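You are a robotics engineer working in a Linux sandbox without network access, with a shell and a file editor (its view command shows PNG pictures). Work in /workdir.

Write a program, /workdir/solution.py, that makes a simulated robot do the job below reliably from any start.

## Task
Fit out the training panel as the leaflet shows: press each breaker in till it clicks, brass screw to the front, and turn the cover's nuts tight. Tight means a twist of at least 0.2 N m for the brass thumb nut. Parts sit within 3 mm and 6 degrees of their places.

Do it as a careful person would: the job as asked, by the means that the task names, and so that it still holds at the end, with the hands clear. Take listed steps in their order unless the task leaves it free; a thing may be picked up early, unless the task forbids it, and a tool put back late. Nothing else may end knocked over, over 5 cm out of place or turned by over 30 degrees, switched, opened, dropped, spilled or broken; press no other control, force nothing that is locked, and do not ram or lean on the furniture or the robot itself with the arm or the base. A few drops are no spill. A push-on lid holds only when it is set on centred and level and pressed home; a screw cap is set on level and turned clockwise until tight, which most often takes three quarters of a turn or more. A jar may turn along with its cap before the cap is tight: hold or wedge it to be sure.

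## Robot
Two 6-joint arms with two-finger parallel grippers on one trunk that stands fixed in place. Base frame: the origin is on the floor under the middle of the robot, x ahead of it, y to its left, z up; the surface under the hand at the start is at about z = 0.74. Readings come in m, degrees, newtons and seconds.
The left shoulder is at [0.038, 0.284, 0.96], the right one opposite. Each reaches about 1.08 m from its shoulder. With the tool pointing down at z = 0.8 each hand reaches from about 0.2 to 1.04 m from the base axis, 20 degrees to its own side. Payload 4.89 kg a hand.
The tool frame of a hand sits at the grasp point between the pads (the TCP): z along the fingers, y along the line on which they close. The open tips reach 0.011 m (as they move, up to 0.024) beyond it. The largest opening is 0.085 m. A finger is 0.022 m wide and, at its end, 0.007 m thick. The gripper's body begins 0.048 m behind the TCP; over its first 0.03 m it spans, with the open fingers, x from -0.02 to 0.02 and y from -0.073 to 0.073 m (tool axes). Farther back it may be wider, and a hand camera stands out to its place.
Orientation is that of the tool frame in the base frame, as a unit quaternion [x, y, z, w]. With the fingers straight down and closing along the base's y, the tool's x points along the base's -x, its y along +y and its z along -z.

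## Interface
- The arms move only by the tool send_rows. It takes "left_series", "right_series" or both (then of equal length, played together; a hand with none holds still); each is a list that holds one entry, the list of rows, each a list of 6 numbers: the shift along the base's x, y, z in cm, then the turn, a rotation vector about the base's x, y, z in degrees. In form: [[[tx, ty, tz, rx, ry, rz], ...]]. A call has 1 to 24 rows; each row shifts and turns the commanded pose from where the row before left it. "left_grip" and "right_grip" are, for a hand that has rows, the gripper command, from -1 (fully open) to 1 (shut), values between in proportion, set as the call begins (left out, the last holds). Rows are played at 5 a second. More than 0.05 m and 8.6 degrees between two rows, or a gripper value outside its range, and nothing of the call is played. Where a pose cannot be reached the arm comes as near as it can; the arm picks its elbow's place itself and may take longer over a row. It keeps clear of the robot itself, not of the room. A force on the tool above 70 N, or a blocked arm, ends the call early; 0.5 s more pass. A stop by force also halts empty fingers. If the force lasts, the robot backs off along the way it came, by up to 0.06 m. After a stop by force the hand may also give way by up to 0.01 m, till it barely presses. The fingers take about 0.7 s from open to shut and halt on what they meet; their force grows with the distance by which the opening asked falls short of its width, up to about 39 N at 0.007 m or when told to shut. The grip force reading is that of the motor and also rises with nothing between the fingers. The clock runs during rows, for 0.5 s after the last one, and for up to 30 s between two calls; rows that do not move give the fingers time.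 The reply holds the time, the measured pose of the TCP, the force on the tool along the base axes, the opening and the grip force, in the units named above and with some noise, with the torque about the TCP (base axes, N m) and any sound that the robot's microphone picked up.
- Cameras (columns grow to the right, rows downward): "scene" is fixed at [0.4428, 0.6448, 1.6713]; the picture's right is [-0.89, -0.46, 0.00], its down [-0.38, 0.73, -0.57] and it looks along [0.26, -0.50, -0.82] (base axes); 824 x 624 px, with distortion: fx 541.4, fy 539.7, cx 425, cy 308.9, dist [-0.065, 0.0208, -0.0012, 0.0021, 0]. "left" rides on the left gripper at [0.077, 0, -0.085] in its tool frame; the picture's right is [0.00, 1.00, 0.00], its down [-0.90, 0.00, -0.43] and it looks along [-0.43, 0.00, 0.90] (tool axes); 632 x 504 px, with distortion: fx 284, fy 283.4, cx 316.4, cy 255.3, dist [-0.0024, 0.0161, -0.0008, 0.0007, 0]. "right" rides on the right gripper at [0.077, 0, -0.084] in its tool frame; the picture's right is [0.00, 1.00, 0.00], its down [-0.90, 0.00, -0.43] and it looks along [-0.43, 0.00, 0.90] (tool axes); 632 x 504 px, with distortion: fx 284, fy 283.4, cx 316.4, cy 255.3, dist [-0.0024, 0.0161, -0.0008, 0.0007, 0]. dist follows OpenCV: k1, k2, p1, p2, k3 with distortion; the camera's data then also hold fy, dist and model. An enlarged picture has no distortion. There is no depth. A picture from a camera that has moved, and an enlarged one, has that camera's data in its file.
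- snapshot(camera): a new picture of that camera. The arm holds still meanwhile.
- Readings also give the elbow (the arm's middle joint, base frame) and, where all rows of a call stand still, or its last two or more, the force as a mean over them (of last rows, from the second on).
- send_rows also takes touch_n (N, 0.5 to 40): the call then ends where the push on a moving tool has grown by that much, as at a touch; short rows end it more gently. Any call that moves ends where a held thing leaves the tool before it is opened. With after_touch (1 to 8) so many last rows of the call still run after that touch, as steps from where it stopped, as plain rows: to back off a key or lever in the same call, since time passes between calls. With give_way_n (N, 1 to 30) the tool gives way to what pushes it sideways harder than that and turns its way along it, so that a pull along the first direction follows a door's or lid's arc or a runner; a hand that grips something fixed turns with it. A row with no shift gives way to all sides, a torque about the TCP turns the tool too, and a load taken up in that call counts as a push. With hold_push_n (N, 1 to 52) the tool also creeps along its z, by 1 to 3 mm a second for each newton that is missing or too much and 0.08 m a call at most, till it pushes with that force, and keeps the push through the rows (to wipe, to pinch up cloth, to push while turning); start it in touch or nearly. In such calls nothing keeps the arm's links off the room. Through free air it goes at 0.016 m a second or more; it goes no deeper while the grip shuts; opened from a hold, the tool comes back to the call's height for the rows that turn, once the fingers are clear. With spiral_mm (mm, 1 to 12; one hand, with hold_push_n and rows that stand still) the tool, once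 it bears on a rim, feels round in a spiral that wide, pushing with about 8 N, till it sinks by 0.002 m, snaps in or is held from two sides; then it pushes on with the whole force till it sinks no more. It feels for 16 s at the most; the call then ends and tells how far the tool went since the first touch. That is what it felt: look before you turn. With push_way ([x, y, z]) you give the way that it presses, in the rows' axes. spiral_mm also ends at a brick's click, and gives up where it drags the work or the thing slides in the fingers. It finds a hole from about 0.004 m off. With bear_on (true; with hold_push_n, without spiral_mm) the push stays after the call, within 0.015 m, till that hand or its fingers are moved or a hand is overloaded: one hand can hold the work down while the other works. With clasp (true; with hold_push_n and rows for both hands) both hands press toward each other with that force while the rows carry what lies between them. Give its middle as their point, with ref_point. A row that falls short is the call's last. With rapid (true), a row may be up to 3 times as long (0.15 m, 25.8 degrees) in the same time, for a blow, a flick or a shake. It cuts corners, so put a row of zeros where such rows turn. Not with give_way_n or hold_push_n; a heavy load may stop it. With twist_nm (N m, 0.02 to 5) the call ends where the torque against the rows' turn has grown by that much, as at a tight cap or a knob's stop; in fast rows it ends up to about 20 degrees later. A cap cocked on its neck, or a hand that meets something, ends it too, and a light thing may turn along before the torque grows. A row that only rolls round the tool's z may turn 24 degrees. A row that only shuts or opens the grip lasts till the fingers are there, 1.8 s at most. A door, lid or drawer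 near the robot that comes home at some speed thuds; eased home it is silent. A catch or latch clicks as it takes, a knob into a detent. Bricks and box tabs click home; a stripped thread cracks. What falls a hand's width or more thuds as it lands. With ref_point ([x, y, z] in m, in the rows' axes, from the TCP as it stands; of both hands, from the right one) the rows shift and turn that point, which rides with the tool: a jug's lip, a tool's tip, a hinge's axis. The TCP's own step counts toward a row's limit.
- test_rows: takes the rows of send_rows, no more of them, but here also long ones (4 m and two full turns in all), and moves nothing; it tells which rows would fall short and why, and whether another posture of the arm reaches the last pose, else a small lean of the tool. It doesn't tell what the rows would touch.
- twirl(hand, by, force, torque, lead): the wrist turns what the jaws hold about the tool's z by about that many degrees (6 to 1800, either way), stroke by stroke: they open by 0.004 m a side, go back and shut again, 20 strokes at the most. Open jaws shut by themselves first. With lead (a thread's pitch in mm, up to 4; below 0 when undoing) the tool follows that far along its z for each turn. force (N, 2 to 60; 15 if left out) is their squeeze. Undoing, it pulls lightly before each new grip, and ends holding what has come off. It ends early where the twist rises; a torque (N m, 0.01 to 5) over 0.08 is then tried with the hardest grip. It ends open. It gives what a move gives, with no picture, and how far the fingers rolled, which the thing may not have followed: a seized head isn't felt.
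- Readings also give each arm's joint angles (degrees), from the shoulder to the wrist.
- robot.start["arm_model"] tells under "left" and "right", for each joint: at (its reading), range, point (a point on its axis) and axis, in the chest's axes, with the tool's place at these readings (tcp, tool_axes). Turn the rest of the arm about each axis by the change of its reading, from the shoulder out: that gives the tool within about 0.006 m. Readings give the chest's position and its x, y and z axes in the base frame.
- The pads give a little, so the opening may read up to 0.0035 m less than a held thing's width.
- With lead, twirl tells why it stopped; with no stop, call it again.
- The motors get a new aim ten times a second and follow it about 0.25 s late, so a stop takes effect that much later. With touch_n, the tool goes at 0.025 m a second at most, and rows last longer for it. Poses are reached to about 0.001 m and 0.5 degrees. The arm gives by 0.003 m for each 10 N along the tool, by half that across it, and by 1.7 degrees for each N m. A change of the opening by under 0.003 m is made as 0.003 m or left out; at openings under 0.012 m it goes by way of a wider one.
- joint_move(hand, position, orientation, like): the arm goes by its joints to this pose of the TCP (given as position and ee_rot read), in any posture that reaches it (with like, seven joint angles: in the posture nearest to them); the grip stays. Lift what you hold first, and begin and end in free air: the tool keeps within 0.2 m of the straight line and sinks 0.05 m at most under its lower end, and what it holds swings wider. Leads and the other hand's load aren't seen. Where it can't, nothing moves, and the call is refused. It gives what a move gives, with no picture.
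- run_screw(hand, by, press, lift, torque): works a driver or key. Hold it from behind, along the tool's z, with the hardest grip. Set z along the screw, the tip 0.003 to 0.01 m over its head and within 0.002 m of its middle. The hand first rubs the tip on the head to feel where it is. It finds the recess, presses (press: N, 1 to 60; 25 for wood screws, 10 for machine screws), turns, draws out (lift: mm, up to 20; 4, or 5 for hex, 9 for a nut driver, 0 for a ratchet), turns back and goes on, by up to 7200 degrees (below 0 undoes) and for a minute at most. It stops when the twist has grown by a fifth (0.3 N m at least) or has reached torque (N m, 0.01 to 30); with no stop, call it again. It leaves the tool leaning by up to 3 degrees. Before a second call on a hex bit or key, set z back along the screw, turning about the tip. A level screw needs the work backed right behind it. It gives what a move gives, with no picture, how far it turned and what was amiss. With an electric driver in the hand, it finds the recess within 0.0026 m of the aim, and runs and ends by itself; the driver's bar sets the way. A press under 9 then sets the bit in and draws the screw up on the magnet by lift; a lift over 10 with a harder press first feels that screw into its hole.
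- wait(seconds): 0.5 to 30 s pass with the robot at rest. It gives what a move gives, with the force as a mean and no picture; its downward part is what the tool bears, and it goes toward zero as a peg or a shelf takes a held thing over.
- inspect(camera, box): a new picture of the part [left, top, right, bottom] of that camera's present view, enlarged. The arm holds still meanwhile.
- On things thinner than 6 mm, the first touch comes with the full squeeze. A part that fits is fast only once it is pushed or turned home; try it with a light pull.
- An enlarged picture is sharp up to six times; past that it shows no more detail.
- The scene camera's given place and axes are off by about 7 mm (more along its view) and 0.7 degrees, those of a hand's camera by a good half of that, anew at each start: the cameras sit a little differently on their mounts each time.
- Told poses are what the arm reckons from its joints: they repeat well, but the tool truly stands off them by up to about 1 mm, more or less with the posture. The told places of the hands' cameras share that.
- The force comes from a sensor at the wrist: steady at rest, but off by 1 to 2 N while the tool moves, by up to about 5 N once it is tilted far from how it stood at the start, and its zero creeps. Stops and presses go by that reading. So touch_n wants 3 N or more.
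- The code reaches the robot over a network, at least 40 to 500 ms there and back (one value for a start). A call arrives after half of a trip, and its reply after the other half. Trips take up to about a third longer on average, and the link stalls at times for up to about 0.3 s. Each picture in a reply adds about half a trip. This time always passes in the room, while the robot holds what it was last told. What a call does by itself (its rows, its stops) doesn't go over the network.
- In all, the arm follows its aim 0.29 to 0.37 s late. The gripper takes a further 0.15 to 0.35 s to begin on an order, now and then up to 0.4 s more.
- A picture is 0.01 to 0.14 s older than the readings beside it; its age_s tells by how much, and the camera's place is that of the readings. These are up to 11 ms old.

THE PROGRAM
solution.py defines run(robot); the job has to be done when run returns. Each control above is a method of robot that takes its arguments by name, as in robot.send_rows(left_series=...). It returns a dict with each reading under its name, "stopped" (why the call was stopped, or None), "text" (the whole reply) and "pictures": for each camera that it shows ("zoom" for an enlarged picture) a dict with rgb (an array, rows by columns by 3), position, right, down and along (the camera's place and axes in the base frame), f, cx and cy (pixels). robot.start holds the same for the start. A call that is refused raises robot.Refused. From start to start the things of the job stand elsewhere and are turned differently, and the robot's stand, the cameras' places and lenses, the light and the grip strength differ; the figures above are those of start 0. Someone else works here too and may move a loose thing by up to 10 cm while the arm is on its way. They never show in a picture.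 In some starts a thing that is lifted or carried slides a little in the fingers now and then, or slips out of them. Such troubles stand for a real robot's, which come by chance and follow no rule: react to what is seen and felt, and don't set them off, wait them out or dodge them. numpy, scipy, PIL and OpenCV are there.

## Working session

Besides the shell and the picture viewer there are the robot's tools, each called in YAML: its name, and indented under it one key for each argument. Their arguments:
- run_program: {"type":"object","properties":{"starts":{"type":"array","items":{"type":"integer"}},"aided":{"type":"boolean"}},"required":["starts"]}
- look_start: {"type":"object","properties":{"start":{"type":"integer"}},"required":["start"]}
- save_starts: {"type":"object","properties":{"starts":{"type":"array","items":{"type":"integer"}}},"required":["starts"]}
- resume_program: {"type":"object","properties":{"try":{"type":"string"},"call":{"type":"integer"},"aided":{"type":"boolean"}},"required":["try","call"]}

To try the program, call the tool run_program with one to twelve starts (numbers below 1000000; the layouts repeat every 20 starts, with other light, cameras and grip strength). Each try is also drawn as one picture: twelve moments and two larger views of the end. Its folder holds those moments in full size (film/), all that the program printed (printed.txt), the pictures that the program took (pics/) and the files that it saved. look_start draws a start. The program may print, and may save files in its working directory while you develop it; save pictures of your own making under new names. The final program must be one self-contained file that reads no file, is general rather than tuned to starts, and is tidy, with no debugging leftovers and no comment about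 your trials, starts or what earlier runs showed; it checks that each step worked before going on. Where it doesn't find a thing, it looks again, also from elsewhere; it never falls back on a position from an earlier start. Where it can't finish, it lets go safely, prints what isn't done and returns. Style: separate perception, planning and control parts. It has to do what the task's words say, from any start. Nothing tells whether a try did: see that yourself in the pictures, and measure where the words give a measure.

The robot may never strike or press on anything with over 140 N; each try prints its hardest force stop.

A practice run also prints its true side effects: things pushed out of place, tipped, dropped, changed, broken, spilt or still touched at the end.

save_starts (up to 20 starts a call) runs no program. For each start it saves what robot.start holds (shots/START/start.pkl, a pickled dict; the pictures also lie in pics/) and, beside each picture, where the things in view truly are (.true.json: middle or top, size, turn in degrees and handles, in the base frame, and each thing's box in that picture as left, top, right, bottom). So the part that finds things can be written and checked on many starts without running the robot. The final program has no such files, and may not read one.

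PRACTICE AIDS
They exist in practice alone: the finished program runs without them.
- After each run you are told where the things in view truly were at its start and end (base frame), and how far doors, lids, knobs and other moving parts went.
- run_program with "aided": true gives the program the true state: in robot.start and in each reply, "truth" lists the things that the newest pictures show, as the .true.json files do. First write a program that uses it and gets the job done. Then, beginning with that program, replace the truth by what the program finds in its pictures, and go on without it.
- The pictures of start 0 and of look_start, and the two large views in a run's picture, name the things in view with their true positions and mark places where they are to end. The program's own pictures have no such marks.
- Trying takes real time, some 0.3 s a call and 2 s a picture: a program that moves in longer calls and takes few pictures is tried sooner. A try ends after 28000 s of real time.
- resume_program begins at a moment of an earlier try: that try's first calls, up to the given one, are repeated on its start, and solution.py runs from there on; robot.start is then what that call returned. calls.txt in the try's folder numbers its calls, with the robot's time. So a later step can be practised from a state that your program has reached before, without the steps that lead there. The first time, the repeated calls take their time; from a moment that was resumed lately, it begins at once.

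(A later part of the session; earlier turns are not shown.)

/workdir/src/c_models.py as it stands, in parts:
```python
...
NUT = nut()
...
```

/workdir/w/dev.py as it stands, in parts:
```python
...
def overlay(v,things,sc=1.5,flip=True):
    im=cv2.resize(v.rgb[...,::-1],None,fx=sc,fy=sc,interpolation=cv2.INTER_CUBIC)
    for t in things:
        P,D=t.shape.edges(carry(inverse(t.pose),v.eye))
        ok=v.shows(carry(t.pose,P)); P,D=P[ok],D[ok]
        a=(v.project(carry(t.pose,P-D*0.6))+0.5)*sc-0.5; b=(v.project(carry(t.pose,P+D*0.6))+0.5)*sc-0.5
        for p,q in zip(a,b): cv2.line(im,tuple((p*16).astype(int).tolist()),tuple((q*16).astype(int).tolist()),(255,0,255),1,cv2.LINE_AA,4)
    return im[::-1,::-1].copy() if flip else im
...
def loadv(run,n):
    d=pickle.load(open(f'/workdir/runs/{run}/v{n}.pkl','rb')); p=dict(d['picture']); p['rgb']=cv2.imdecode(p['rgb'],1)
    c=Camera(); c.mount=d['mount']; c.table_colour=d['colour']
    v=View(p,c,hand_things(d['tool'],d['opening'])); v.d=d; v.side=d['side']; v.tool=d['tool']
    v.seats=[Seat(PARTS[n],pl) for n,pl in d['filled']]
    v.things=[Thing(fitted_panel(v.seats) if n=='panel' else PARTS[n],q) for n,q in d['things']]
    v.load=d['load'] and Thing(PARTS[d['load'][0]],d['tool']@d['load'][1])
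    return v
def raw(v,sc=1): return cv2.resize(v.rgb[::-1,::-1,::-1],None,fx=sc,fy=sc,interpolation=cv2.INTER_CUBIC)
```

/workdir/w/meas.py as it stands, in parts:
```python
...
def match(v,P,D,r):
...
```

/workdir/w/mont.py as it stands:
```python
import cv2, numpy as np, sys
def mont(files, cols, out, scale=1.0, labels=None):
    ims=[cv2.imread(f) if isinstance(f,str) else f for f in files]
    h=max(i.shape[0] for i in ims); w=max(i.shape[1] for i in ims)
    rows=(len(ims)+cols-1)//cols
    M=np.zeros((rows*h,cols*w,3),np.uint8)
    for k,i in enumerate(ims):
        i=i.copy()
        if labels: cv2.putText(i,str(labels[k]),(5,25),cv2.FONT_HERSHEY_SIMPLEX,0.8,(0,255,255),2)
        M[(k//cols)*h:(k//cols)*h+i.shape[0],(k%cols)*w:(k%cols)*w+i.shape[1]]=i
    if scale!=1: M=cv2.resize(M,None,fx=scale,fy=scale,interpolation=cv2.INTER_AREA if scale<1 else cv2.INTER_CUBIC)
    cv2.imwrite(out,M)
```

```bash
cd /workdir; ls runs/012_start23 | head -20; grep -n "DROP thumb" runs/012_start23/log.txt; n=$(grep -n "DROP thumb" runs/012_start23/log.txt | tail -1 | cut -d: -f1); tail -n +$n runs/012_start23/log.txt | head -110 | cut -c1-330 | grep -v "send_ 2[0-9]" 
```

```text
calls.txt
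film
film.png
log.txt
pics
printed.txt
solution.py
v0.pkl
v1.pkl
v10.pkl
v100.pkl
v101.pkl
v102.pkl
v103.pkl
v104.pkl
v105.pkl
v106.pkl
v107.pkl
v108.pkl
v109.pkl
550: 391 1055.7 DROP thumb nut [ 21.1 -24.6]
659: 475 1423.0 DROP thumb nut [-10.2   8.4]
 475 1423.0 DROP thumb nut [-10.2   8.4]
 476 1424.5     l send_ 1 {'left_grip': 0.04} at [ -66.6 -125.    87.3] F [-0.7  0.7 -0.4] w 41.6   
 476 1424.5 MISHAP ('dropped on purpose',)
 477 1428.4     l send_ 15 {} at [-451.5 -202.9  322. ] F [-1.   0.5 -1. ] w 41.6   
 478 1430.7     r send_ 7 {'right_grip': -1.0} at [ 378.2 -135.9  349.8] F [ 0.1  0.  -0.4] w 85.2   
 479 1430.7   view 140
 480 1433.7     r send_ 8 {'right_grip': -1.0} at [380.6 113.1 349. ] F [-0.5 -0.3 -0.5] w 85.2   
 481 1433.7   view 141
 482 1436.9     r send_ 8 {'right_grip': -1.0} at [109.3 114.7 350.1] F [-0.2 -0.2  0. ] w 85.2   
 483 1436.9   view 142
 484 1439.9     r send_ 8 {'right_grip': -1.0} at [ 109.3 -134.9  351.3] F [ 0.1  0.1 -0.5] w 85.2   
 485 1439.9   view 143
 486 1444.1     r send_ 14 {} at [ 588.5 -208.6  319. ] F [-0.1  0.2  0.2] w 85.2   
 487 1445.8     l send_ 4 {'left_grip': -1.0} at [-360.9 -133.5  350.9] F [-1.1  0.9 -1. ] w 85.2   
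 488 1445.8   view 144
 489 1449.0     l send_ 8 {'left_grip': -1.0} at [-359.9  117.3  351.8] F [-0.9 -0.1 -1.1] w 85.2   
 490 1449.0   view 145
 491 1452.2     l send_ 8 {'left_grip': -1.0} at [-89.3 116.  350.6] F [-0.6  0.6 -0.4] w 85.2   
 492 1452.2   view 146
 493 1455.2     l send_ 8 {'left_grip': -1.0} at [ -91.6 -133.9  350.3] F [-0.8  0.  -1.1] w 85.2   
 494 1455.2   view 147
 494 1455.2   locate panel merit 0.40 share 0.91 moved [-0.1  0.5 -0.1] [0.  0.  0.2]
 495 1459.0     l send_ 5 {'left_grip': -1.0} at [ -70.2 -103.7  219.2] F [-1.   0.5 -0.4] w 85.2   
 496 1459.0   view 148
 497 1462.8     l send_ 12 {'left_grip': -1.0} at [ -66.6 -125.2  221.3] F [-0.2  0.8 -0.9] w 85.2   
 498 1462.8   view 149
 499 1466.6     l send_ 12 {'left_grip': -1.0} at [ -67.6 -103.5  218.8] F [-0.9  0.3 -0.5] w 85.2   
 500 1466.6   view 150
 501 1470.4     l send_ 12 {'left_grip': -1.0} at [ -64.8 -125.8  220.9] F [-0.1  0.4 -0.8] w 85.2   
 502 1470.4   view 151
 502 1470.4 detect red breaker 3.4s [(0.5, [589.0, -364.0, 784.0], -78, 4), (0.5, [542.0, -164.0, 757.0], -82, 101)]
 502 1470.4 detect blue breaker 6.8s [(0.46, [706.0, -334.0, 782.0], -81, 0), (0.38, [599.0, -413.0, 760.0], -124, 90)]
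 502 1470.4 detect yellow breaker 8.7s [(0.64, [707.0, -396.0, 763.0], -1, 90), (0.47, [581.0, -313.0, 779.0], -80, 0)]
 502 1470.4 detect thumb nut 11.1s [(0.47, [503.0, 206.0, 740.0], -11, 0)]
 502 1470.4 MOVE ('left', 'thumb nut', array([503.2, 205.6, 739.5]), 'tilt', 0, 'grip', 26, 'lean', 0, 'seat', array([  0. , -62. ,  58.2]))
 503 1505.0     l send_ 16 {'left_grip': 0.04} at [-137.7 -121.4  107.7] F [-1.3  0.  -0.4] w 41.6   
 504 1505.0   view 152
 504 1505.0   locate thumb nut merit 0.77 share 1.00 moved [ 0.8 -1.9  2.1] [-0.1  0.2  0.3]
 505 1507.1     l send_ 3 {} at [-135.7 -120.4   93.9] F [-0.4  0.2 -0.1] w 41.6   
 506 1510.4     l send_ 11 {'touch_n': 7} at [-135.6 -120.    45.2] F [-1.1  0.5 -0.3] w 41.2   
 507 1511.7     l send_ 2 {} at [-134.7 -120.7   44. ] F [-0.7  0.4 -0.5] w 41.6   
 508 1513.6     l send_ 5 {'touch_n': 7} at [-136.4 -120.6   24.9] F [-1.2  0.3 -0.5] w 41.2   
 509 1515.1     l send_ 1 {'left_grip': 1.0} at [-136.4 -120.6   25. ] F [-0.8  0.1 -0.7] w 26.0   
 510 1517.8     l send_ 9 {} at [-135.9 -120.3  133.4] F [-0.7  0.5 -2.1] w 26.0   
 511 1520.5     l send_ 9 {} at [ -0.2 -62.2 135.8] F [-0.5  0.1 -1.4] w 26.0   
 512 1520.5   view 153
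 512 1520.5   held thumb nut support 0.77 share 0.83 moved [ 0.1 -1.6 -0.2] [-0.5  0.4  0. ]
 512 1520.5   locate panel merit 0.51 share 0.58 moved [-0.8  1.1  0.5] [0.  0.  0.2]
 513 1523.3     l send_ 2 {} at [ -1.4 -62.  136.5] F [-0.1  0.  -1.3] w 26.0   
 514 1525.4     l send_ 6 {'touch_n': 7} at [ -1.8 -61.5 112.8] F [-0.4  0.6 -0.9] w 26.0   
 515 1525.4   view 154
 515 1525.4   held thumb nut support 0.76 share 0.81 moved [ 0.3 -0.  -0.2] [-0.4  0.2  0. ]
 515 1525.4   locate panel merit 0.52 share 0.47 moved [-0.1 -0.6  0. ] [ 0.  0. -0.]
 516 1528.0     l send_ 2 {} at [ -1.9 -62.1 112.8] F [-0.9  0.5 -1.4] w 26.0   
 517 1532.1     l send_ 16 {'touch_n': 6} at [ -1.8 -62.1  84.3] F [-0.5 -0.2 -0.9] w 26.0   
 518 1597.7     l twirl 0 {'hand': 'left', 'by': 1800, 'lead': 1.0, 'torque': 0.3} at [ -1.2 -61.3  86.5] F [-0.6  0.  -0.8] w 38.8   ['fingers rolled: 1070.0', 'strokes: 7']
 519 1660.2     l twirl 0 {'hand': 'left', 'by': 1800, 'lead': 1.0, 'torque': 0.3} at [ -0.5 -60.7  86.6] F [-1.   0.4 -0.7] w 38.8   ['fingers rolled: 900.0', 'strokes: 6']
 520 1723.6     l twirl 0 {'hand': 'left', 'by': 1800, 'lead': 1.0, 'torque': 0.3} at [ -0.9 -61.5  87. ] F [-1.2  0.  -0.9] w 38.8   ['fingers rolled: 900.0', 'strokes: 6']
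 521 1786.2     l twirl 0 {'hand': 'left', 'by': 1800, 'lead': 1.0, 'torque': 0.3} at [ -1.6 -61.4  86.7] F [-0.8 -0.1 -1. ] w 39.2   ['fingers rolled: 900.0', 'strokes: 6']
 522 1848.3     l twirl 0 {'hand': 'left', 'by': 1800, 'lead': 1.0, 'torque': 0.3} at [ -0.7 -61.4  87.5] F [-0.7  0.3 -1. ] w 36.4   ['fingers rolled: 900.0', 'strokes: 6']
 523 1910.5     l twirl 0 {'hand': 'left', 'by': 1800, 'lead': 1.0, 'torque': 0.3} at [ -0.2 -61.9  87.5] F [-0.5  0.6 -0.5] w 36.4   ['fingers rolled: 900.0', 'strokes: 6']
 524 1973.0     l twirl 0 {'hand': 'left', 'by': 1800, 'lead': 1.0, 'torque': 0.3} at [ -0.1 -60.7  88.2] F [-0.9  0.2 -1.1] w 36.4   ['fingers rolled: 900.0', 'strokes: 6']
 524 1973.0 MISHAP ('the nut does not come tight',)
 525 1974.7     l send_ 1 {'left_grip': 0.11} at [ -0.1 -60.7  88.2] F [-1.   0.3 -1.1] w 39.2   
 526 1977.6     l send_ 10 {} at [  0.2 -60.9 173.3] F [-0.7  0.4 -0.7] w 39.2   
 528 1985.5     r send_ 6 {'right_grip': -1.0} at [479.5 -57.1 369. ] F [-0.2 -0.4 -0.2] w 85.2   
 529 1985.5   view 155
 530 1988.6     r send_ 8 {'right_grip': -1.0} at [480.9 192.  369.6] F [-0.6 -0.2  0. ] w 85.2   
 531 1988.6   view 156
 532 1991.8     r send_ 8 {'right_grip': -1.0} at [211.7 194.9 369.8] F [-0.1 -0.6 -0.8] w 85.2   
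 533 1991.8   view 157
 534 1994.8     r send_ 8 {'right_grip': -1.0} at [209.5 -54.8 370.2] F [-0.3  0.2 -0.6] w 85.2   
 535 1994.8   view 158
 536 1998.6     r send_ 12 {} at [ 587.2 -209.   319.2] F [-0.3  0.  -0.2] w 85.2   
 537 2001.1     l send_ 8 {'left_grip': -1.0} at [-259.6  -51.8  370.3] F [-0.9  1.  -1.2] w 85.2   
 538 2001.1   view 159
 539 2004.3     l send_ 8 {'left_grip': -1.0} at [-259.   198.   371.1] F [-0.7  0.  -1. ] w 85.2   
 540 2004.3   view 160
 541 2007.9     l send_ 11 {'left_grip': -1.0} at [  8.8 -54.5 369.8] F [ 0.   0.8 -1. ] w 85.2   
 542 2007.9   view 161
 542 2007.9   locate panel merit 0.47 share 1.00 moved [0.3 2.1 0. ] [0. 0. 0.]
 543 2011.0     l send_ 5 {'left_grip': -1.0} at [  0.7 -40.  219.2] F [-0.5  0.2 -0.5] w 85.2   
 544 2011.0   view 162
 545 2014.8     l send_ 12 {'left_grip': -1.0} at [  2.5 -62.7 219.4] F [ 0.   0.8 -0.7] w 85.2   
 546 2014.8   view 163
 547 2018.6     l send_ 12 {'left_grip': -1.0} at [ -66.8 -102.1  219.1] F [-0.7 -0.3 -1.6] w 85.2   
 548 2018.6   view 164
 549 2022.4     l send_ 12 {'left_grip': -1.0} at [ -64.4 -123.7  220.1] F [-0.4  1.1 -0.6] w 85.2   
 550 2022.4   view 165
 550 2022.4 detect red breaker 3.8s [(0.53, [592.0, -363.0, 783.0], -78, 0), (0.51, [541.0, -164.0, 756.0], -81, 98)]
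 550 2022.4 detect blue breaker 6.2s [(0.58, [601.0, -415.0, 781.0], -78, 4), (0.35, [704.0, -334.0, 783.0], -78, 0)]
 550 2022.4 detect yellow breaker 4.3s [(0.63, [581.0, -312.0, 784.0], -78, 0), (0.52, [709.0, -395.0, 756.0], 154, 90)]
 550 2022.4 detect thumb nut 8.1s [(0.53, [563.0, 70.0, 798.0], 1, 0)]
 550 2022.4 MOVE None
 551 2050.4     l send_ 12 {'left_grip': -1.0} at [ -2.3 -39.7 256.2] F [-1.  -0.1 -1.1] w 85.2   
 552 2050.4   view 166
 552 2050.4   locate thumb nut merit 0.88 share 0.64 moved [ 0.2 -1.9 -0.2] [-0.9 -0.9 -0.1]
 552 2050.4 MOVE None
 552 2050.4 MISHAP ('no way is seen to bring the thumb nut',)
 553 2056.6     l send_ 14 {} at [-451.  -200.4  321. ] F [-0.5 -0.3 -1. ] w 85.2   
 554 2058.9     r send_ 7 {'right_grip': -1.0} at [429.7 -96.3 419.5] F [-0.3 -0.4 -0.6] w 85.2   
 555 2058.9   view 167
 556 2061.9     r send_ 8 {'right_grip': -1.0} at [430.8 153.3 418.3] F [ 0.2 -0.1 -0.7] w 85.2   
 557 2061.9   view 168
 558 2065.5     r send_ 11 {'right_grip': -1.0} at [158.6 -94.6 420.8] F [ 0.  -0.4  0.1] w 85.2   
 559 2065.5   view 169
 560 2069.5     r send_ 13 {} at [ 589.1 -208.9  318.7] F [-0.2  0.6 -0.3] w 85.2   
 561 2071.8     l send_ 7 {'left_grip': -1.0} at [-310.6  -91.8  420.7] F [-0.9  0.4 -1.2] w 85.2   
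 562 2071.8   view 170
```

```bash
cd /workdir; grep -E "calibrate|twirl|FILLED|MISHAP" runs/012_start23/log.txt | cut -c1-260; grep -B3 -A12 "FILLED cover" runs/012_start23/log.txt | cut -c1-200; cat > w/t20.py <<'E'
from dev import *
R='012_start23'
ims=[]
for n in (152,153,154,166):
    v=loadv(R,n); th=[t for t in v.things if t.part is NUT]+([v.load] if v.load else [])
    ims.append(raw(v,1.2))
cv2.imwrite('/tmp/a.png',np.vstack([np.hstack(ims[:2]),np.hstack(ims[2:])]))
E
cd w; python3 t20.py
```

```text
  45  103.3 calibrate [624.9  69.7 740. ] -89.3 (np.float64(1.1685792445476881), 12) [array([-5.1, -2.3,  7.6,  0. ,  0.8,  0.2]), array([-1.8,  4.3,  5.6,  0.6,  0.4, -0.7])]
  57  166.8 MISHAP ('dropped on purpose',)
  98  276.1 FILLED neutral bar
  98  276.1 MISHAP ('no way is seen to bring the ground bar',)
 124  355.7 MISHAP ('dropped on purpose',)
 162  462.3 FILLED ground bar
 186  515.6 MISHAP ('dropped on purpose',)
 226  626.3 FILLED main breaker
 235  645.9 MISHAP ('dropped on purpose',)
 278  762.1 FILLED red breaker
 287  782.4 MISHAP ('dropped on purpose',)
 331  901.9 FILLED blue breaker
 342  925.7 MISHAP ('dropped on purpose',)
 382 1035.1 FILLED cover
 392 1057.4 MISHAP ('dropped on purpose',)
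 429 1220.8     l twirl 0 {'hand': 'left', 'by': 1800, 'lead': 1.0, 'torque': 0.3} at [-0.9 62.  90.2] F [-0.7  0.3 -0.3] w 38.8   ['fingers rolled: 1070.0', 'strokes: 7']
 430 1283.5     l twirl 0 {'hand': 'left', 'by': 1800, 'lead': 1.0, 'torque': 0.3} at [-0.6 62.9 87.9] F [-0.5  0.7 -0.8] w 36.0   ['fingers rolled: 900.0', 'strokes: 6']
 431 1319.2     l twirl 0 {'hand': 'left', 'by': 1800, 'lead': 1.0, 'torque': 0.3} at [-0.6 62.2 87. ] F [-0.7  0.5 -0.6] w 36.0  the twist at the wrist rose to the torque asked for ['fingers rolled: 203.0', 'strokes: 4']
 434 1323.8 FILLED thumb nut
 476 1424.5 MISHAP ('dropped on purpose',)
 518 1597.7     l twirl 0 {'hand': 'left', 'by': 1800, 'lead': 1.0, 'torque': 0.3} at [ -1.2 -61.3  86.5] F [-0.6  0.  -0.8] w 38.8   ['fingers rolled: 1070.0', 'strokes: 7']
 519 1660.2     l twirl 0 {'hand': 'left', 'by': 1800, 'lead': 1.0, 'torque': 0.3} at [ -0.5 -60.7  86.6] F [-1.   0.4 -0.7] w 38.8   ['fingers rolled: 900.0', 'strokes: 6']
 520 1723.6     l twirl 0 {'hand': 'left', 'by': 1800, 'lead': 1.0, 'torque': 0.3} at [ -0.9 -61.5  87. ] F [-1.2  0.  -0.9] w 38.8   ['fingers rolled: 900.0', 'strokes: 6']
 521 1786.2     l twirl 0 {'hand': 'left', 'by': 1800, 'lead': 1.0, 'torque': 0.3} at [ -1.6 -61.4  86.7] F [-0.8 -0.1 -1. ] w 39.2   ['fingers rolled: 900.0', 'strokes: 6']
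 522 1848.3     l twirl 0 {'hand': 'left', 'by': 1800, 'lead': 1.0, 'torque': 0.3} at [ -0.7 -61.4  87.5] F [-0.7  0.3 -1. ] w 36.4   ['fingers rolled: 900.0', 'strokes: 6']
 523 1910.5     l twirl 0 {'hand': 'left', 'by': 1800, 'lead': 1.0, 'torque': 0.3} at [ -0.2 -61.9  87.5] F [-0.5  0.6 -0.5] w 36.4   ['fingers rolled: 900.0', 'strokes: 6']
 524 1973.0     l twirl 0 {'hand': 'left', 'by': 1800, 'lead': 1.0, 'torque': 0.3} at [ -0.1 -60.7  88.2] F [-0.9  0.2 -1.1] w 36.4   ['fingers rolled: 900.0', 'strokes: 6']
 524 1973.0 MISHAP ('the nut does not come tight',)
 552 2050.4 MISHAP ('no way is seen to bring the thumb nut',)
 585 2209.0     r twirl 0 {'hand': 'right', 'by': 1800, 'lead': 1.0, 'torque': 0.3} at [ -1.  -60.1  89.1] F [ 0.6 -0.3 -0.6] w 38.8   ['fingers rolled: 1050.0', 'strokes: 7']
 586 2272.1     r twirl 0 {'hand': 'right', 'by': 1800, 'lead': 1.0, 'torque': 0.3} at [ -0.9 -60.5  92.6] F [ 0.  -0.3 -0.8] w 38.8   ['fingers rolled: 900.0', 'strokes: 6']
 587 2334.0     r twirl 0 {'hand': 'right', 'by': 1800, 'lead': 1.0, 'torque': 0.3} at [ -2.2 -59.8  99.5] F [ 0.  -0.5 -0.9] w 27.2   ['fingers rolled: 900.0', 'strokes: 6']
 588 2389.2     r twirl 0 {'hand': 'right', 'by': 1800, 'lead': 1.0, 'torque': 0.3} at [ -1.1 -57.9 102.9] F [-0.5 -0.3 -0.4] w 0.0  the grip shut on nothing ['fingers rolled: 540.0', 'strokes: 4']
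 589 2391.6     r twirl 0 {'hand': 'right', 'by': 1800, 'lead': 1.0, 'torque': 0.3} at [ -1.1 -57.9 102.9] F [-0.1 -0.4 -0.6] w 0.0  the jaws are shut, and hold nothing ['fingers rolled: 0.0', 'strokes: 0']
 590 2394.1     r twirl 0 {'hand': 'right', 'by': 1800, 'lead': 1.0, 'torque': 0.3} at [ -1.1 -57.9 102.9] F [-0.2 -0.4 -0.6] w 0.0  the jaws are shut, and hold nothing ['fingers rolled: 0.0', 'strokes: 0']
 591 2396.5     r twirl 0 {'hand': 'right', 'by': 1800, 'lead': 1.0, 'torque': 0.3} at [ -1.1 -57.9 102.9] F [-0.1 -0.3 -0.8] w 0.0  the jaws are shut, and hold nothing ['fingers rolled: 0.0', 'strokes: 0']
 591 2396.5 MISHAP ('the nut does not come tight',)
 624 2494.7 MISHAP ('no way is seen to bring the thumb nut',)
 675 2686.8     r twirl 0 {'hand': 'right', 'by': 1800, 'lead': 1.0, 'torque': 0.3} at [  0.8 -63.5  90.8] F [ 0.2 -0.6 -1. ] w 36.0   ['fingers rolled: 1050.0', 'strokes: 7']
 676 2756.2     r twirl 0 {'hand': 'right', 'by': 1800, 'lead': 1.0, 'torque': 0.3} at [  0.  -63.5  92.9] F [-0.1 -0.3 -1.2] w 36.8   ['fingers rolled: 900.0', 'strokes: 6']
 677 2817.2     r twirl 0 {'hand': 'right', 'by': 1800, 'lead': 1.0, 'torque': 0.3} at [  0.7 -64.1  97.5] F [ 0.2 -0.4 -1.3] w 26.0   ['fingers rolled: 900.0', 'strokes: 6']
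 678 2878.7     r twirl 0 {'hand': 'right', 'by': 1800, 'lead': 1.0, 'torque': 0.3} at [  1.9 -63.7  98. ] F [-0.1 -0.6 -0.9] w 26.0   ['fingers rolled: 900.0', 'strokes: 6']
 679 2939.8     r twirl 0 {'hand': 'right', 'by': 1800, 'lead': 1.0, 'torque': 0.3} at [  2.1 -63.5  99.9] F [-0.1 -0.2 -1. ] w 26.0   ['fingers rolled: 900.0', 'strokes: 6']
 680 3005.6     r twirl 0 {'hand': 'right', 'by': 1800, 'lead': 1.0, 'torque': 0.3} at [  1.9 -63.7  99.9] F [ 0.2  0.  -0.8] w 26.4   ['fingers rolled: 900.0', 'strokes: 6']
 681 3066.9     r twirl 0 {'hand': 'right', 'by': 1800, 'lead': 1.0, 'torque': 0.3} at [  2.2 -64.3 100.5] F [ 0.4 -0.6 -0.7] w 26.8   ['fingers rolled: 900.0', 'strokes: 6']
 681 3066.9 MISHAP ('the nut does not come tight',)
 721 3235.0     l twirl 0 {'hand': 'left', 'by': 1800, 'lead': 1.0, 'torque': 0.3} at [  0.  -59.7  89.7] F [-0.3  1.  -0.8] w 36.4   ['fingers rolled: 1040.0', 'strokes: 7']
 722 3309.8     l twirl 0 {'hand': 'left', 'by': 1800, 'lead': 1.0, 'torque': 0.3} at [  0.9 -59.9  93.4] F [-0.3  1.2 -0.9] w 37.2   ['fingers rolled: 900.0', 'strokes: 6']
 723 3377.3     l twirl 0 {'hand': 'left', 'by': 1800, 'lead': 1.0, 'torque': 0.3} at [  1.4 -58.9 101.4] F [-0.2  1.  -0.4] w 26.0   ['fingers rolled: 900.0', 'strokes: 6']
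 724 3380.3     l twirl 0 {'hand': 'left', 'by': 1800, 'lead': 1.0, 'torque': 0.3} at [  2.8 -58.  102.9] F [-1.1  1.3 -0.6] w 0.0  the jaws are shut, and hold nothing ['fingers rolled: 0.0', 'strokes: 0']
 725 3382.7     l twirl 0 {'hand': 'left', 'by': 1800, 'lead': 1.0, 'torque': 0.3} at [  2.8 -58.  102.8] F [-0.9  1.2 -0.5] w 0.0  the jaws are shut, and hold nothing ['fingers rolled: 0.0', 'strokes: 0']
 726 3385.1     l twirl 0 {'hand': 'left', 'by': 1800, 'lead': 1.0, 'torque': 0.3} at [  2.8 -58.  102.8] F [-1.   1.1 -0.5] w 0.0  the jaws are shut, and hold nothing ['fingers rolled: 0.0', 'strokes: 0']
 727 3387.5     l twirl 0 {'hand': 'left', 'by': 1800, 'lead': 1.0, 'torque': 0.3} at [  2.8 -58.  102.8] F [-1.   1.  -0.5] w 0.0  the jaws are shut, and hold nothing ['fingers rolled: 0.0', 'strokes: 0']
 727 3387.5 MISHAP ('the nut does not come tight',)
 755 3471.3 MISHAP ('no way is seen to bring the thumb nut',)
 787 3568.6 MISHAP ('no way is seen to bring the thumb nut',)
 815 3649.7 MISHAP ('no way is seen to bring the thumb nut',)
 850 3811.0     r twirl 0 {'hand': 'right', 'by': 1800, 'lead': 1.0, 'torque': 0.3} at [ -1.8 -58.7  90.8] F [ 0.6 -0.2 -0.5] w 36.4   ['fingers rolled: 1030.0', 'strokes: 7']
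 851 3880.4     r twirl 0 {'hand': 'right', 'by': 1800, 'lead': 1.0, 'torque': 0.3} at [ -0.6 -59.7  92.5] F [ 0.8 -0.5 -0.8] w 36.8   ['fingers rolled: 720.0', 'strokes: 5']
 852 3941.4     r twirl 0 {'hand': 'right', 'by': 1800, 'lead': 1.0, 'torque': 0.3} at [ -1.7 -58.6  99. ] F [ 0.2 -0.2  0.1] w 26.0   ['fingers rolled: 900.0', 'strokes: 6']
 853 3970.3     r twirl 0 {'hand': 'right', 'by': 1800, 'lead': 1.0, 'torque': 0.3} at [ -0.1 -57.5 102.1] F [ 0.1  0.1 -0.3] w 0.0  the grip shut on nothing ['fingers rolled: 180.0', 'strokes: 2']
 854 3972.7     r twirl 0 {'hand': 'right', 'by': 1800, 'lead': 1.0, 'torque': 0.3} at [ -0.1 -57.3 102.1] F [ 0.2  0.1 -0.4] w 0.0  the jaws are shut, and hold nothing ['fingers rolled: 0.0', 'strokes: 0']
 855 3975.1     r twirl 0 {'hand': 'right', 'by': 1800, 'lead': 1.0, 'torque': 0.3} at [ -0.1 -57.3 102.1] F [ 0.3 -0.2 -0.3] w 0.0  the jaws are shut, and hold nothing ['fingers rolled: 0.0', 'strokes: 0']
 856 3977.5     r twirl 0 {'hand': 'right', 'by': 1800, 'lead': 1.0, 'torque': 0.3} at [ -0.1 -57.3 102.1] F [ 0.2 -0.1 -0.4] w 0.0  the jaws are shut, and hold nothing ['fingers rolled: 0.0', 'strokes: 0']
 856 3977.5 MISHAP ('the nut does not come tight',)
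 883 4057.1 MISHAP ('no way is seen to bring the thumb nut',)
 911 4138.3 MISHAP ('no way is seen to bring the thumb nut',)
 939 4219.5 MISHAP ('no way is seen to bring the thumb nut',)
 967 4304.4 MISHAP ('no way is seen to bring the thumb nut',)
 993 4384.0 MISHAP ('no way is seen to bring the thumb nut',)
 382 1035.1   view 119
 382 1035.1   locate panel merit 0.76 share 0.13 moved [ 0.2 -0.4 -0.5] [-0. -0. -0.]
 382 1035.1   locate cover merit 0.80 share 0.37 moved [ 1.2 -0.3 -0.4] [-0.2 -0.3 -0.2]
 382 1035.1 FILLED cover
 382 1035.1 MOVE ('left', 'thumb nut', array([766.7, 310.2, 760.5]), 'tilt', 0, 'grip', 26, 'lean', 0, 'seat', array([ 0. , 62. , 58.2]))
 383 1040.9     l send_ 14 {'left_grip': 0.04} at [-239.7  145.5  127.5] F [-0.7 -0.2 -0.9] w 41.2   
 384 1040.9   view 120
 384 1040.9   locate thumb nut merit 0.89 share 1.00 moved [ 0.4 -2.  -3.1] [ 0.1  1.5 -0. ]
 384 1040.9   locate thumb nut merit 0.96 share 1.00 moved [-1.2 -1.  -2.9] [ 0.1 -1.   0. ]
 385 1043.2     l send_ 3 {} at [-237.4  145.7  109.2] F [-0.8  0.3 -0.3] w 41.2   
 386 1046.3     l send_ 11 {'touch_n': 7} at [-237.8  145.9   58.5] F [-1.1  0.4  0.3] w 41.2   
 387 1047.6     l send_ 2 {} at [-237.5  146.    59.9] F [-0.4  0.3 -0.3] w 41.2   
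 388 1049.8     l send_ 6 {'touch_n': 7} at [-237.1  146.1   39.2] F [-0.4  0.7 -0.2] w 41.2   
 389 1051.5     l send_ 1 {'left_grip': 1.0} at [-237.3  146.1   39.5] F [-0.3  0.6  0.2] w 24.0   
 390 1053.4     l send_ 5 {} at [-237.   145.8   94.2] F [-0.8  0.4 -1.7] w 24.0   
 391 1055.7     l send_ 7 {} at [-236.7  146.6   93.8] F [-0.7  0.4 -1.5] w 24.0   
```

View /tmp/a.png

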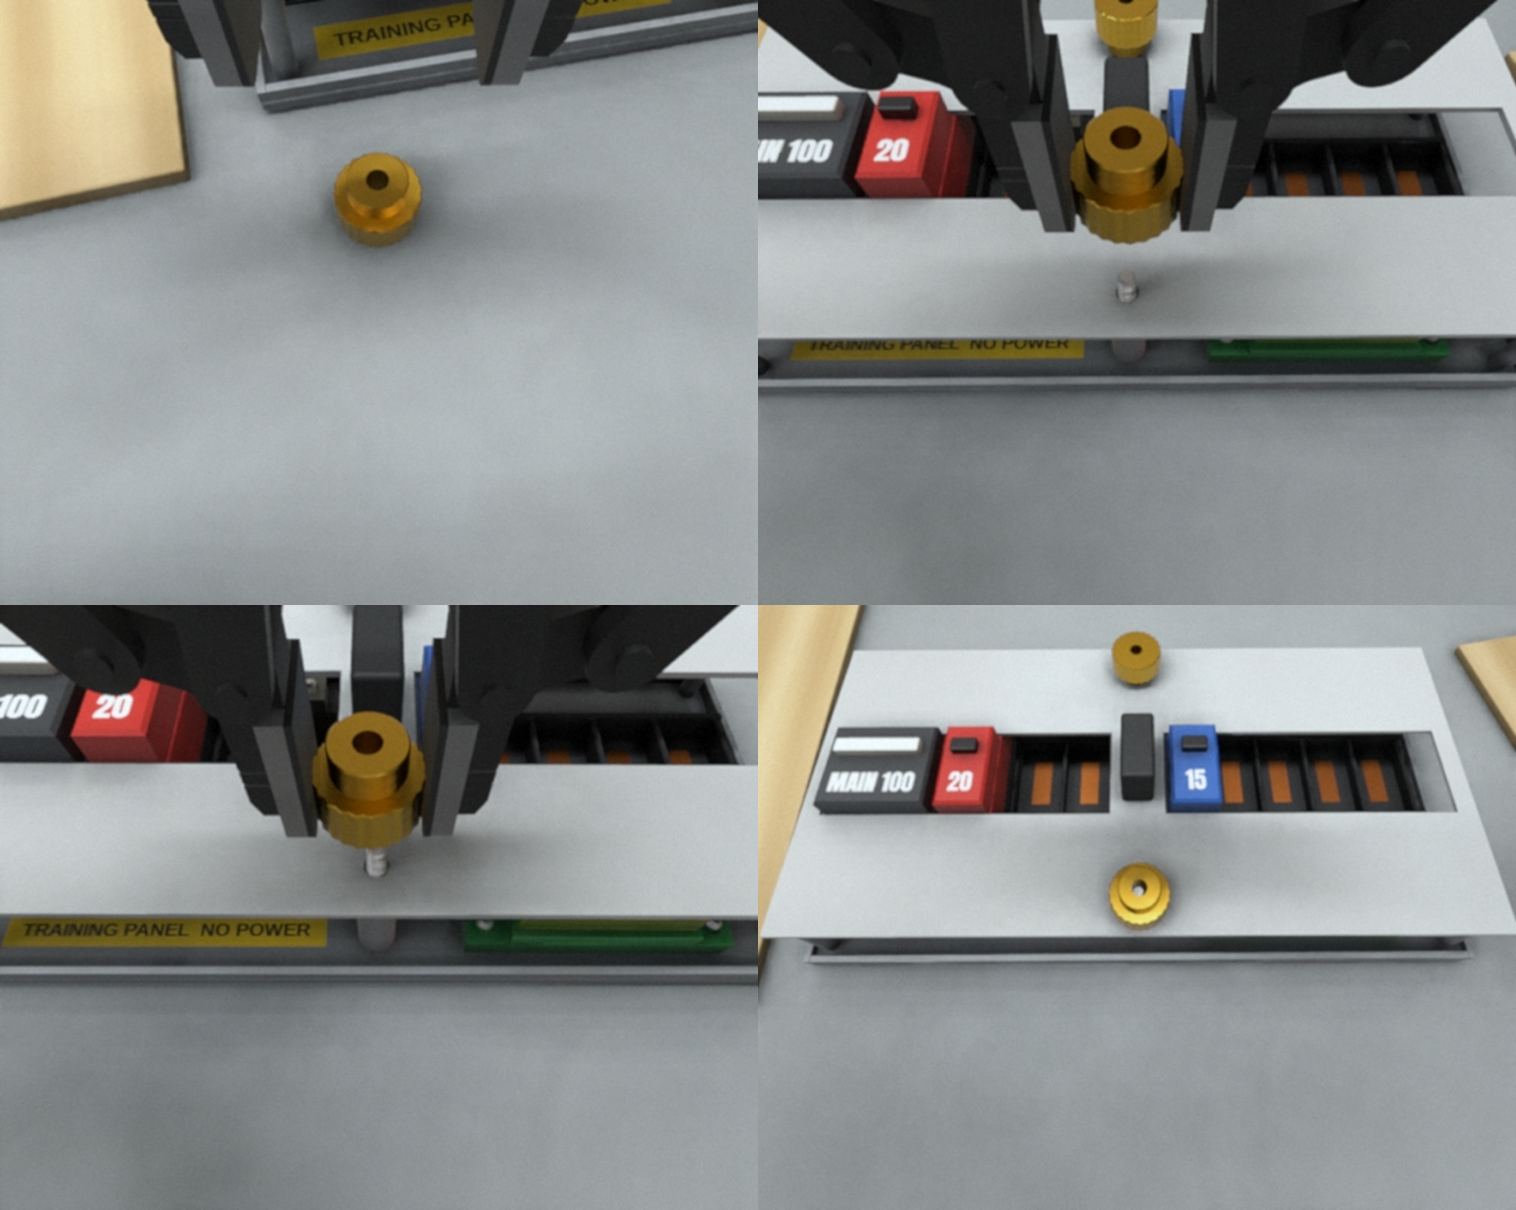

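```bash
cd /workdir; grep -E "DROP|MISHAP|FILLED|MOVE|detect (neutral|ground)|locate (neutral|ground)|held" runs/012_start24/log.txt | cut -c1-220 | head -70
```

```text
  48   95.0 detect ground bar 2.7s [(0.54, [650.0, 199.0, 758.0], 161, 12)]
  48   95.0 detect neutral bar 3.1s [(0.74, [534.0, 232.0, 752.0], 115, 0)]
  48   95.0 MOVE ('left', 'neutral bar', array([533.8, 232. , 752.1]), 'tilt', 0, 'grip', 10, 'lean', 0, 'seat', array([-82.,  62.,   8.]))
  50  128.4   locate neutral bar merit 0.83 share 1.00 moved [1.6 0.5 0.9] [ 2.2 -1.9 -0. ]
  56  139.5 DROP neutral bar [ 7.3 21.7]
  57  141.2 MISHAP ('dropped on purpose',)
  79  172.5 detect ground bar 3.0s [(0.58, [651.0, 200.0, 759.0], 161, 13)]
  79  172.5 detect neutral bar 4.1s [(0.73, [546.0, 244.0, 753.0], 118, 78)]
  79  172.5 MOVE ('left', 'ground bar', array([650.9, 199.6, 758.7]), 'tilt', 13, 'grip', 10, 'lean', 13, 'seat', array([ 82., -62.,   8.]))
  81  206.3   locate ground bar merit 0.82 share 1.00 moved [ 0.9  1.1 -0.8] [1.2 0.8 0.2]
  87  217.9 DROP ground bar [-16.2  -5.5]
  88  219.2 MISHAP ('dropped on purpose',)
 108  249.7 detect neutral bar 4.7s [(0.5, [545.0, 244.0, 749.0], 120, 90)]
 108  249.7 detect ground bar 3.2s [(0.71, [637.0, 180.0, 746.0], 167, 90)]
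 108  249.7 MOVE ('left', 'neutral bar', array([544.8, 244. , 748.8]), 'tilt', 90, 'grip', 82, 'lean', 30, 'relay', array([440. , 160. , 740.2]))
 111  288.4   locate neutral bar merit 0.36 share 1.00 moved [ 1.1  0.9 -0.3] [ 0.6 -1.2 -1.2]
 111  288.4 detect neutral bar 1.9s [(0.47, [530.0, 253.0, 745.0], 118, 90)]
 111  288.4 MISHAP ('the neutral bar is not where it was',)
 131  323.0 detect neutral bar 12.3s [(0.4, [538.0, 221.0, 746.0], 118, 90)]
 131  323.0 detect ground bar 2.6s [(0.58, [637.0, 180.0, 745.0], 167, 90)]
 131  323.0 MOVE ('left', 'neutral bar', array([538.4, 221.2, 746.4]), 'tilt', 90, 'grip', 82, 'lean', 30, 'relay', array([440. , 160. , 740.2]))
 134  361.8   locate neutral bar merit 0.24 share 1.00 moved [-5.8 11.7 -8.7] [ 3.  -3.8  2. ]
 134  361.8 detect neutral bar 1.6s [(0.37, [536.0, 264.0, 752.0], 126, 91)]
 134  361.8 MISHAP ('the neutral bar is not where it was',)
 156  397.3 detect neutral bar 13.1s [(0.33, [930.0, -234.0, 755.0], -178, 78)]
 156  397.3 detect ground bar 3.3s [(0.81, [637.0, 180.0, 746.0], -13, 90)]
 156  397.3 MOVE ('right', 'ground bar', array([637.2, 180.3, 746.4]), 'tilt', 90, 'grip', 66, 'lean', 30, 'relay', array([760. , 140. , 740.2]))
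 159  435.6   locate ground bar merit 0.88 share 1.00 moved [-1.5  2.4  0.4] [ 2.3 -0.8  0.1]
 159  435.6 MOVE ('left', 'ground bar', array([635.8, 182.7, 746.8]), 'tilt', 92, 'grip', 25.5, 'lean', 2, 'relay', array([760. , 152.5, 748.2]))
 162  446.1   locate ground bar merit 0.91 share 1.00 moved [ 2.3 -2.   2. ] [-1.3  3.   0.1]
 170  460.2   held ground bar support 0.84 share 1.00 moved [-0.4  0.  -0.8] [0.2 1.1 0. ]
 175  471.7 MOVE ('right', 'ground bar', array([761.1, 140. , 749.1]), 'tilt', 90, 'grip', 66, 'lean', 30, 'relay', array([440. , 160. , 740.2]))
 178  481.4   locate ground bar merit 0.87 share 1.00 moved [-3.5  1.6 -2.4] [ 1.7 -0.6 -0.3]
 178  481.4 MOVE ('left', 'ground bar', array([757.6, 141.6, 746.8]), 'tilt', 92, 'grip', 25.5, 'lean', 2, 'relay', array([760. , 152.5, 748.2]))
 181  492.2   locate ground bar merit 0.87 share 1.00 moved [ 2.5 -1.5  2.5] [-1.6  2.7  0.2]
 189  505.9   held ground bar support 0.83 share 1.00 moved [-0.5 -0.2 -1.5] [0.1 2.4 0.1]
 194  517.3 MOVE ('right', 'ground bar', array([760.1, 139.4, 750.3]), 'tilt', 90, 'grip', 66, 'lean', 30, 'relay', array([440. , 160. , 740.2]))
 197  527.0   locate ground bar merit 0.86 share 1.00 moved [-3.   1.3 -3.4] [ 1.9 -1.1 -0.4]
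 206  546.0 MISHAP ('the right arm did not get where it should',)
 236  600.4 detect neutral bar 12.3s [(0.31, [543.0, 243.0, 751.0], 118, 90)]
 236  600.4 detect ground bar 3.0s [(0.74, [378.0, 212.0, 747.0], 39, 90)]
 236  600.4 MOVE ('right', 'ground bar', array([377.6, 211.9, 746.5]), 'tilt', 90, 'grip', 66, 'lean', 30, 'relay', array([440. , 120. , 740.2]))
 239  638.7   locate ground bar merit 0.87 share 1.00 moved [-2.1  1.4  0.4] [ 1.7  0.9 -0.3]
 247  655.6   held ground bar support 0.86 share 0.74 moved [-2.9  2.1  0.5] [ 0.6 -1.6  0.1]
 252  667.0 MOVE ('right', 'ground bar', array([440.5, 119.9, 750.8]), 'tilt', 0, 'grip', 10, 'lean', 0, 'seat', array([ 82., -62.,   8.]))
 254  671.7   locate ground bar merit 0.80 share 1.00 moved [0.8 1.7 2.2] [-1.5  0.9 -0.7]
 261  685.2   held ground bar support 0.95 share 0.72 moved [ 0.4  2.6 -1. ] [ 0.3 -0.6  0.4]
 264  692.0   held ground bar support 0.93 share 0.72 moved [-0.  -0.2  0. ] [-0.   0.2 -0.1]
 270  702.4   locate ground bar merit 0.64 share 0.94 moved [0.3 0.5 0.5] [-0.2  0.8  0.1]
 270  702.4 FILLED ground bar
 270  702.4 MOVE None
 270  702.4 MOVE None
 270  702.4 MISHAP ('no way is seen to bring the neutral bar',)
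 289  731.4 detect neutral bar 2.9s [(0.52, [544.0, 243.0, 748.0], 118, 90)]
 289  731.4 MOVE ('left', 'neutral bar', array([544.2, 243.4, 747.7]), 'tilt', 90, 'grip', 82, 'lean', 30, 'relay', array([440. , 160. , 740.2]))
 292  770.1   locate neutral bar merit 0.33 share 1.00 moved [1.6 1.5 0.9] [ 0.7 -1.6  0.1]
 292  770.1 detect neutral bar 1.3s [(0.47, [533.0, 255.0, 747.0], 118, 90)]
 292  770.1 MISHAP ('the neutral bar is not where it was',)
 312  804.5 detect neutral bar 9.7s [(0.41, [928.0, -234.0, 756.0], -1, 78)]
 312  804.5 MOVE None
 315  842.2   locate neutral bar merit 0.05 share 0.07 moved [-0.8  1.3 -0. ] [-0.3  0.   2. ]
 315  842.2 detect neutral bar 1.4s [(0.11, [986.0, -286.0, 761.0], 138, 90)]
 315  842.2 MISHAP ('the neutral bar is not where it was',)
 336  873.5 detect neutral bar 11.9s [(0.47, [874.0, -142.0, 757.0], 91, 18)]
 336  873.5 MOVE None
 339  911.2   locate neutral bar merit 0.42 share 0.46 moved [ 3.1 -6.7 -1.4] [-0.   2.2 -0.2]
 339  911.2 detect neutral bar 1.3s [(0.31, [825.0, -52.0, 752.0], 82, 3)]
 339  911.2 MISHAP ('the neutral bar is not where it was',)
 360  942.3 detect neutral bar 10.9s [(0.33, [606.0, -81.0, 745.0], 172, 88)]
 360  942.3 MOVE None
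```

```bash
cd /workdir; grep -vE " send_" runs/012_start25/log.txt | grep -v "  view" | cut -c1-260 | head -30; echo; grep -B12 -A3 "no way is seen" runs/012_start25/log.txt | cut -c1-200;  grep "detect ground" runs/012_start25/log.txt runs/012_start23/log.txt| cut -c1-200; grep -B14 "did not close" runs/012_start34/log.txt | cut -c1-220
```

```text
  18   29.6 detect panel 18.9s [(0.35, [564.0, -33.0, 775.0], 161, 0)]
  18   29.6 MISHAP ('the panel is not to be seen',)
  36   79.0 detect panel 19.3s [(0.41, [669.0, -73.0, 785.0], 161, 0)]
  38  101.4 detect leaflet 9.8s [(0.45, [842.0, -36.0, 877.0], -90, 59)]
  63  162.1 calibrate [668.8 -64.9 740. ] 161.25 (np.float64(0.5357401107428879), 6) [array([-2.6,  0.2,  0.5, -0.1,  0.3, -0.2]), array([ 7.4,  1.6, 10.8,  1. ,  0.1, -0.1])]
  63  162.1 MISHAP ('the pictures of the panel do not agree',)
  78  195.5   locate panel merit 0.26 share 0.86 moved [ 0.6  0.  -0.1] [ 0.  -0.  -0.1]
  78  195.5 detect panel 5.9s [(0.59, [562.0, -28.0, 775.0], 161, 0)]
 103  253.0 calibrate [563.5 -29.1 740. ] 161.42 (np.float64(0.8022583862444301), 12) [array([-3.5, -0.7,  0.4, -0.3,  0.6, -0.2]), array([ 5.8, -3.3,  9.1,  0.1,  0.4, -0.1])]
 106  268.7   locate leaflet merit 0.66 share 1.00 moved [ 2.1 -0.1 -0.2] [-0.1 -0.6  0.3]
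 106  268.7 detect cover 2.0s [(0.87, [619.0, 393.0, 775.0], 1, 0)]
 106  268.7 detect red breaker 5.2s [(0.67, [541.0, -266.0, 783.0], -91, 0), (0.64, [541.0, -214.0, 783.0], -91, 0), (0.6, [540.0, -371.0, 782.0], -91, 0)]
 106  268.7 detect blue breaker 6.4s [(0.84, [519.0, -437.0, 759.0], 85, 93), (0.6, [660.0, -310.0, 782.0], -91, 0), (0.58, [660.0, -366.0, 781.0], -91, 0)]
 106  268.7 detect yellow breaker 4.4s [(0.82, [659.0, -422.0, 781.0], -91, 0), (0.63, [541.0, -318.0, 783.0], -91, 0)]
 106  268.7 detect main breaker 16.3s [(0.59, [523.0, -625.0, 791.0], -180, 90)]
 106  268.7 detect ground bar 1.9s [(0.66, [424.0, 206.0, 752.0], -7, 0)]
 106  268.7 detect thumb nut 6.5s [(0.81, [726.0, 260.0, 761.0], -6, 0), (0.82, [656.0, 260.0, 760.0], -7, 0)]
 106  268.7 detect neutral bar 4.3s [(0.57, [545.0, 280.0, 762.0], 1, 0)]
 106  268.7 MOVE ('left', 'neutral bar', array([545.1, 280.2, 762.3]), 'tilt', 0, 'grip', 10, 'lean', 0, 'seat', array([-82.,  62.,   8.]))
 108  302.6   locate neutral bar merit 0.75 share 1.00 moved [-1.6 -1.4 -0. ] [-0.3  0.7 -0. ]
 114  315.5 DROP neutral bar [-16. -18.]
 115  317.1 MISHAP ('dropped on purpose',)
 131  344.5   locate panel merit 0.62 share 1.00 moved [-0.7  1.7 -0.2] [-0.  0.  0.]
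 135  351.9 detect cover 2.7s [(0.84, [619.0, 393.0, 772.0], 1, 1)]
 135  351.9 detect red breaker 5.3s [(0.69, [541.0, -266.0, 783.0], -91, 0), (0.68, [541.0, -214.0, 784.0], -91, 0), (0.65, [540.0, -370.0, 781.0], -90, 0)]
 135  351.9 detect blue breaker 6.3s [(0.56, [660.0, -366.0, 781.0], -91, 0), (0.73, [519.0, -437.0, 757.0], 106, 90), (0.51, [660.0, -309.0, 781.0], -90, 0)]
 135  351.9 detect yellow breaker 5.1s [(0.7, [659.0, -422.0, 780.0], -91, 0), (0.7, [540.0, -318.0, 781.0], -91, 0)]
 135  351.9 detect main breaker 13.8s [(0.54, [661.0, -231.0, 782.0], -91, 0)]
 135  351.9 detect ground bar 2.6s [(0.53, [424.0, 205.0, 748.0], 173, 0)]
 135  351.9 detect thumb nut 8.9s [(0.82, [656.0, 259.0, 759.0], -7, 0), (0.8, [726.0, 260.0, 759.0], 5, 0)]

 256  677.7     l send_ 5 {'touch_n': 7} at [  52.2 -149.4   27.7] F [ 0.5 -0.1 -0.5] w 40.9   
 257  679.4     l send_ 1 {'left_grip': 1.0} at [  52.2 -149.4   27.8] F [ 0.4  0.  -0.2] w 26.0   
 258  681.9     l send_ 8 {} at [  52.3 -149.6  128.5] F [ 0.3  0.2 -2.2] w 26.0   
 259  684.3     l send_ 7 {} at [  52.9 -149.2   88.3] F [ 0.1 -0.2 -1.5] w 26.0   
 260  684.3   view 87
 260  684.3   held ground bar support 0.81 share 1.00 moved [ 0.5 -0.9 -1.5] [ 0.2  1.1 -0.1]
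 261  687.9     l send_ 4 {} at [  53.  -150.1   67.3] F [ 0.3  0.  -1.1] w 26.0   
 262  690.2     l send_ 7 {'touch_n': 7} at [  53.  -150.1   38.8] F [ 0.2  0.1 -1.4] w 26.0   
 263  692.4     l send_ 13 {'touch_n': 5} at [  52.9 -149.9   29.8] F [-0.2  0.2 -1.3] w 26.0  stopped in row 7 (left hand): the force on the tool changed by as much as was asked; the commanded pose n
 264  694.0     l send_ 1 {'left_grip': 0.05} at [  52.9 -149.9   29.8] F [ 0.   0.1 -1. ] w 40.3   
 265  696.9     l send_ 10 {} at [  54.3 -151.1  114.9] F [ 0.   0.  -1.4] w 40.3   
 265  696.9 MOVE ('left', 'ground bar', array([539.9, 139.8, 750.9]), 'tilt', 90, 'grip', 66, 'lean', 30, 'relay', array([640., 120., 740.]))
 265  696.9 MISHAP ('no way is seen to bring the ground bar',)
 266  701.5     l send_ 15 {} at [ 310.3 -474.8  318.9] F [ 0.4 -0.4 -1.2] w 40.3   
 267  703.9     r send_ 7 {'right_grip': -1.0} at [-21.1 288.4 348.8] F [ 0.6 -1.2 -0.4] w 85.1   
 268  703.9   view 88
runs/012_start25/log.txt: 106  268.7 detect ground bar 1.9s [(0.66, [424.0, 206.0, 752.0], -7, 0)]
runs/012_start25/log.txt: 135  351.9 detect ground bar 2.6s [(0.53, [424.0, 205.0, 748.0], 173, 0)]
runs/012_start25/log.txt: 186  480.3 detect ground bar 3.2s [(0.57, [427.0, 256.0, 750.0], 3, 99)]
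runs/012_start25/log.txt: 287  733.9 detect ground bar 3.1s [(0.72, [542.0, 141.0, 748.0], 150, 94)]
runs/012_start23/log.txt:  48  119.0 detect ground bar 5.6s [(0.41, [560.0, 266.0, 763.0], -172, 0)]
runs/012_start23/log.txt:  79  204.7 detect ground bar 6.7s [(0.34, [560.0, 264.0, 761.0], 8, 0)]
runs/012_start23/log.txt: 114  306.8 detect ground bar 3.7s [(0.38, [557.0, 265.0, 763.0], 8, 0)]
runs/012_start23/log.txt: 144  392.9 detect ground bar 4.8s [(0.57, [561.0, 276.0, 762.0], 5, 0)]
 158  443.9     r send_ 4 {} at [  62.2 -170.6   87.8] F [-0.1  0.  -2.1] w 52.7   
 159  446.4     r send_ 7 {'touch_n': 7} at [  61.5 -170.2   59.6] F [ 0.2 -0.3 -2.2] w 52.7   
 160  449.2     r send_ 13 {'touch_n': 5} at [  61.1 -170.4   47.1] F [ 0.2 -0.4 -1.8] w 52.7  stopped in row 9 (right hand): the force on the tool changed by as much as was asked; the commanded pose now lies on the row'
 161  450.8     r send_ 1 {'right_grip': -0.6} at [  61.  -170.4   47.1] F [ 0.4 -0.2  0.7] w 68.0   
 162  453.9     r send_ 10 {} at [  61.1 -170.7  131.7] F [-0.1 -0.5 -0.3] w 68.4   
 162  453.9 MOVE ('left', 'main breaker', array([580.1,   0.8, 773.6]), 'tilt', 0, 'grip', 42, 'lean', 0, 'seat', array([-126. ,    0. ,    9.5]))
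 163  458.2     r send_ 16 {} at [ 578.2 -345.   320.6] F [0.2 0.  0.3] w 68.0   
 164  462.4     l send_ 16 {'left_grip': -0.34} at [  62.4 -171.   155.2] F [-0.1 -0.2 -0.5] w 56.9   
 165  462.4   view 53
 165  462.4   locate main breaker merit 0.74 share 1.00 moved [ 2.9  0.9 -0.7] [ 0.5 -0.6  0. ]
 166  465.0     l send_ 3 {} at [  61.1 -168.7  138.9] F [-0.3  0.4 -0.2] w 56.9   
 167  468.2     l send_ 11 {'touch_n': 7} at [  61.4 -168.8   89. ] F [-0.6  0.1  0.1] w 56.9   
 168  470.2     l send_ 5 {'touch_n': 7} at [  61.5 -169.1   69.5] F [-0.3  0.5  0. ] w 56.9   
 169  472.3     l send_ 1 {'left_grip': 1.0} at [  61.4 -169.1   69.5] F [-0.3  0.5  0.2] w 0.0   
 169  472.3 MISHAP ('the fingers did not close on the main breaker',)
```

```bash
cd /workdir; grep -E "^ (111|292|159) .*view" runs/012_start24/log.txt; cat > w/t21.py <<'E'
from dev import *
import re
R='012_start24'
def vn(R,call): return int([l for l in open(f'/workdir/runs/{R}/log.txt') if re.match(rf'\s*{call} .*view',l)][0].split()[-1])
ims=[]
for c in (111,292,159):
    v=loadv(R,vn(R,c)); th=[t for t in v.things if 'bar' in t.part.name]
    ims.append(np.hstack([raw(v,1.3),overlay(v,th,1.3)]))
cv2.imwrite('/tmp/a.png',np.vstack(ims))
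E
cd w; python3 t21.py
```

```text
 111  288.4   view 43
 159  435.6   view 64
 292  770.1   view 98
```

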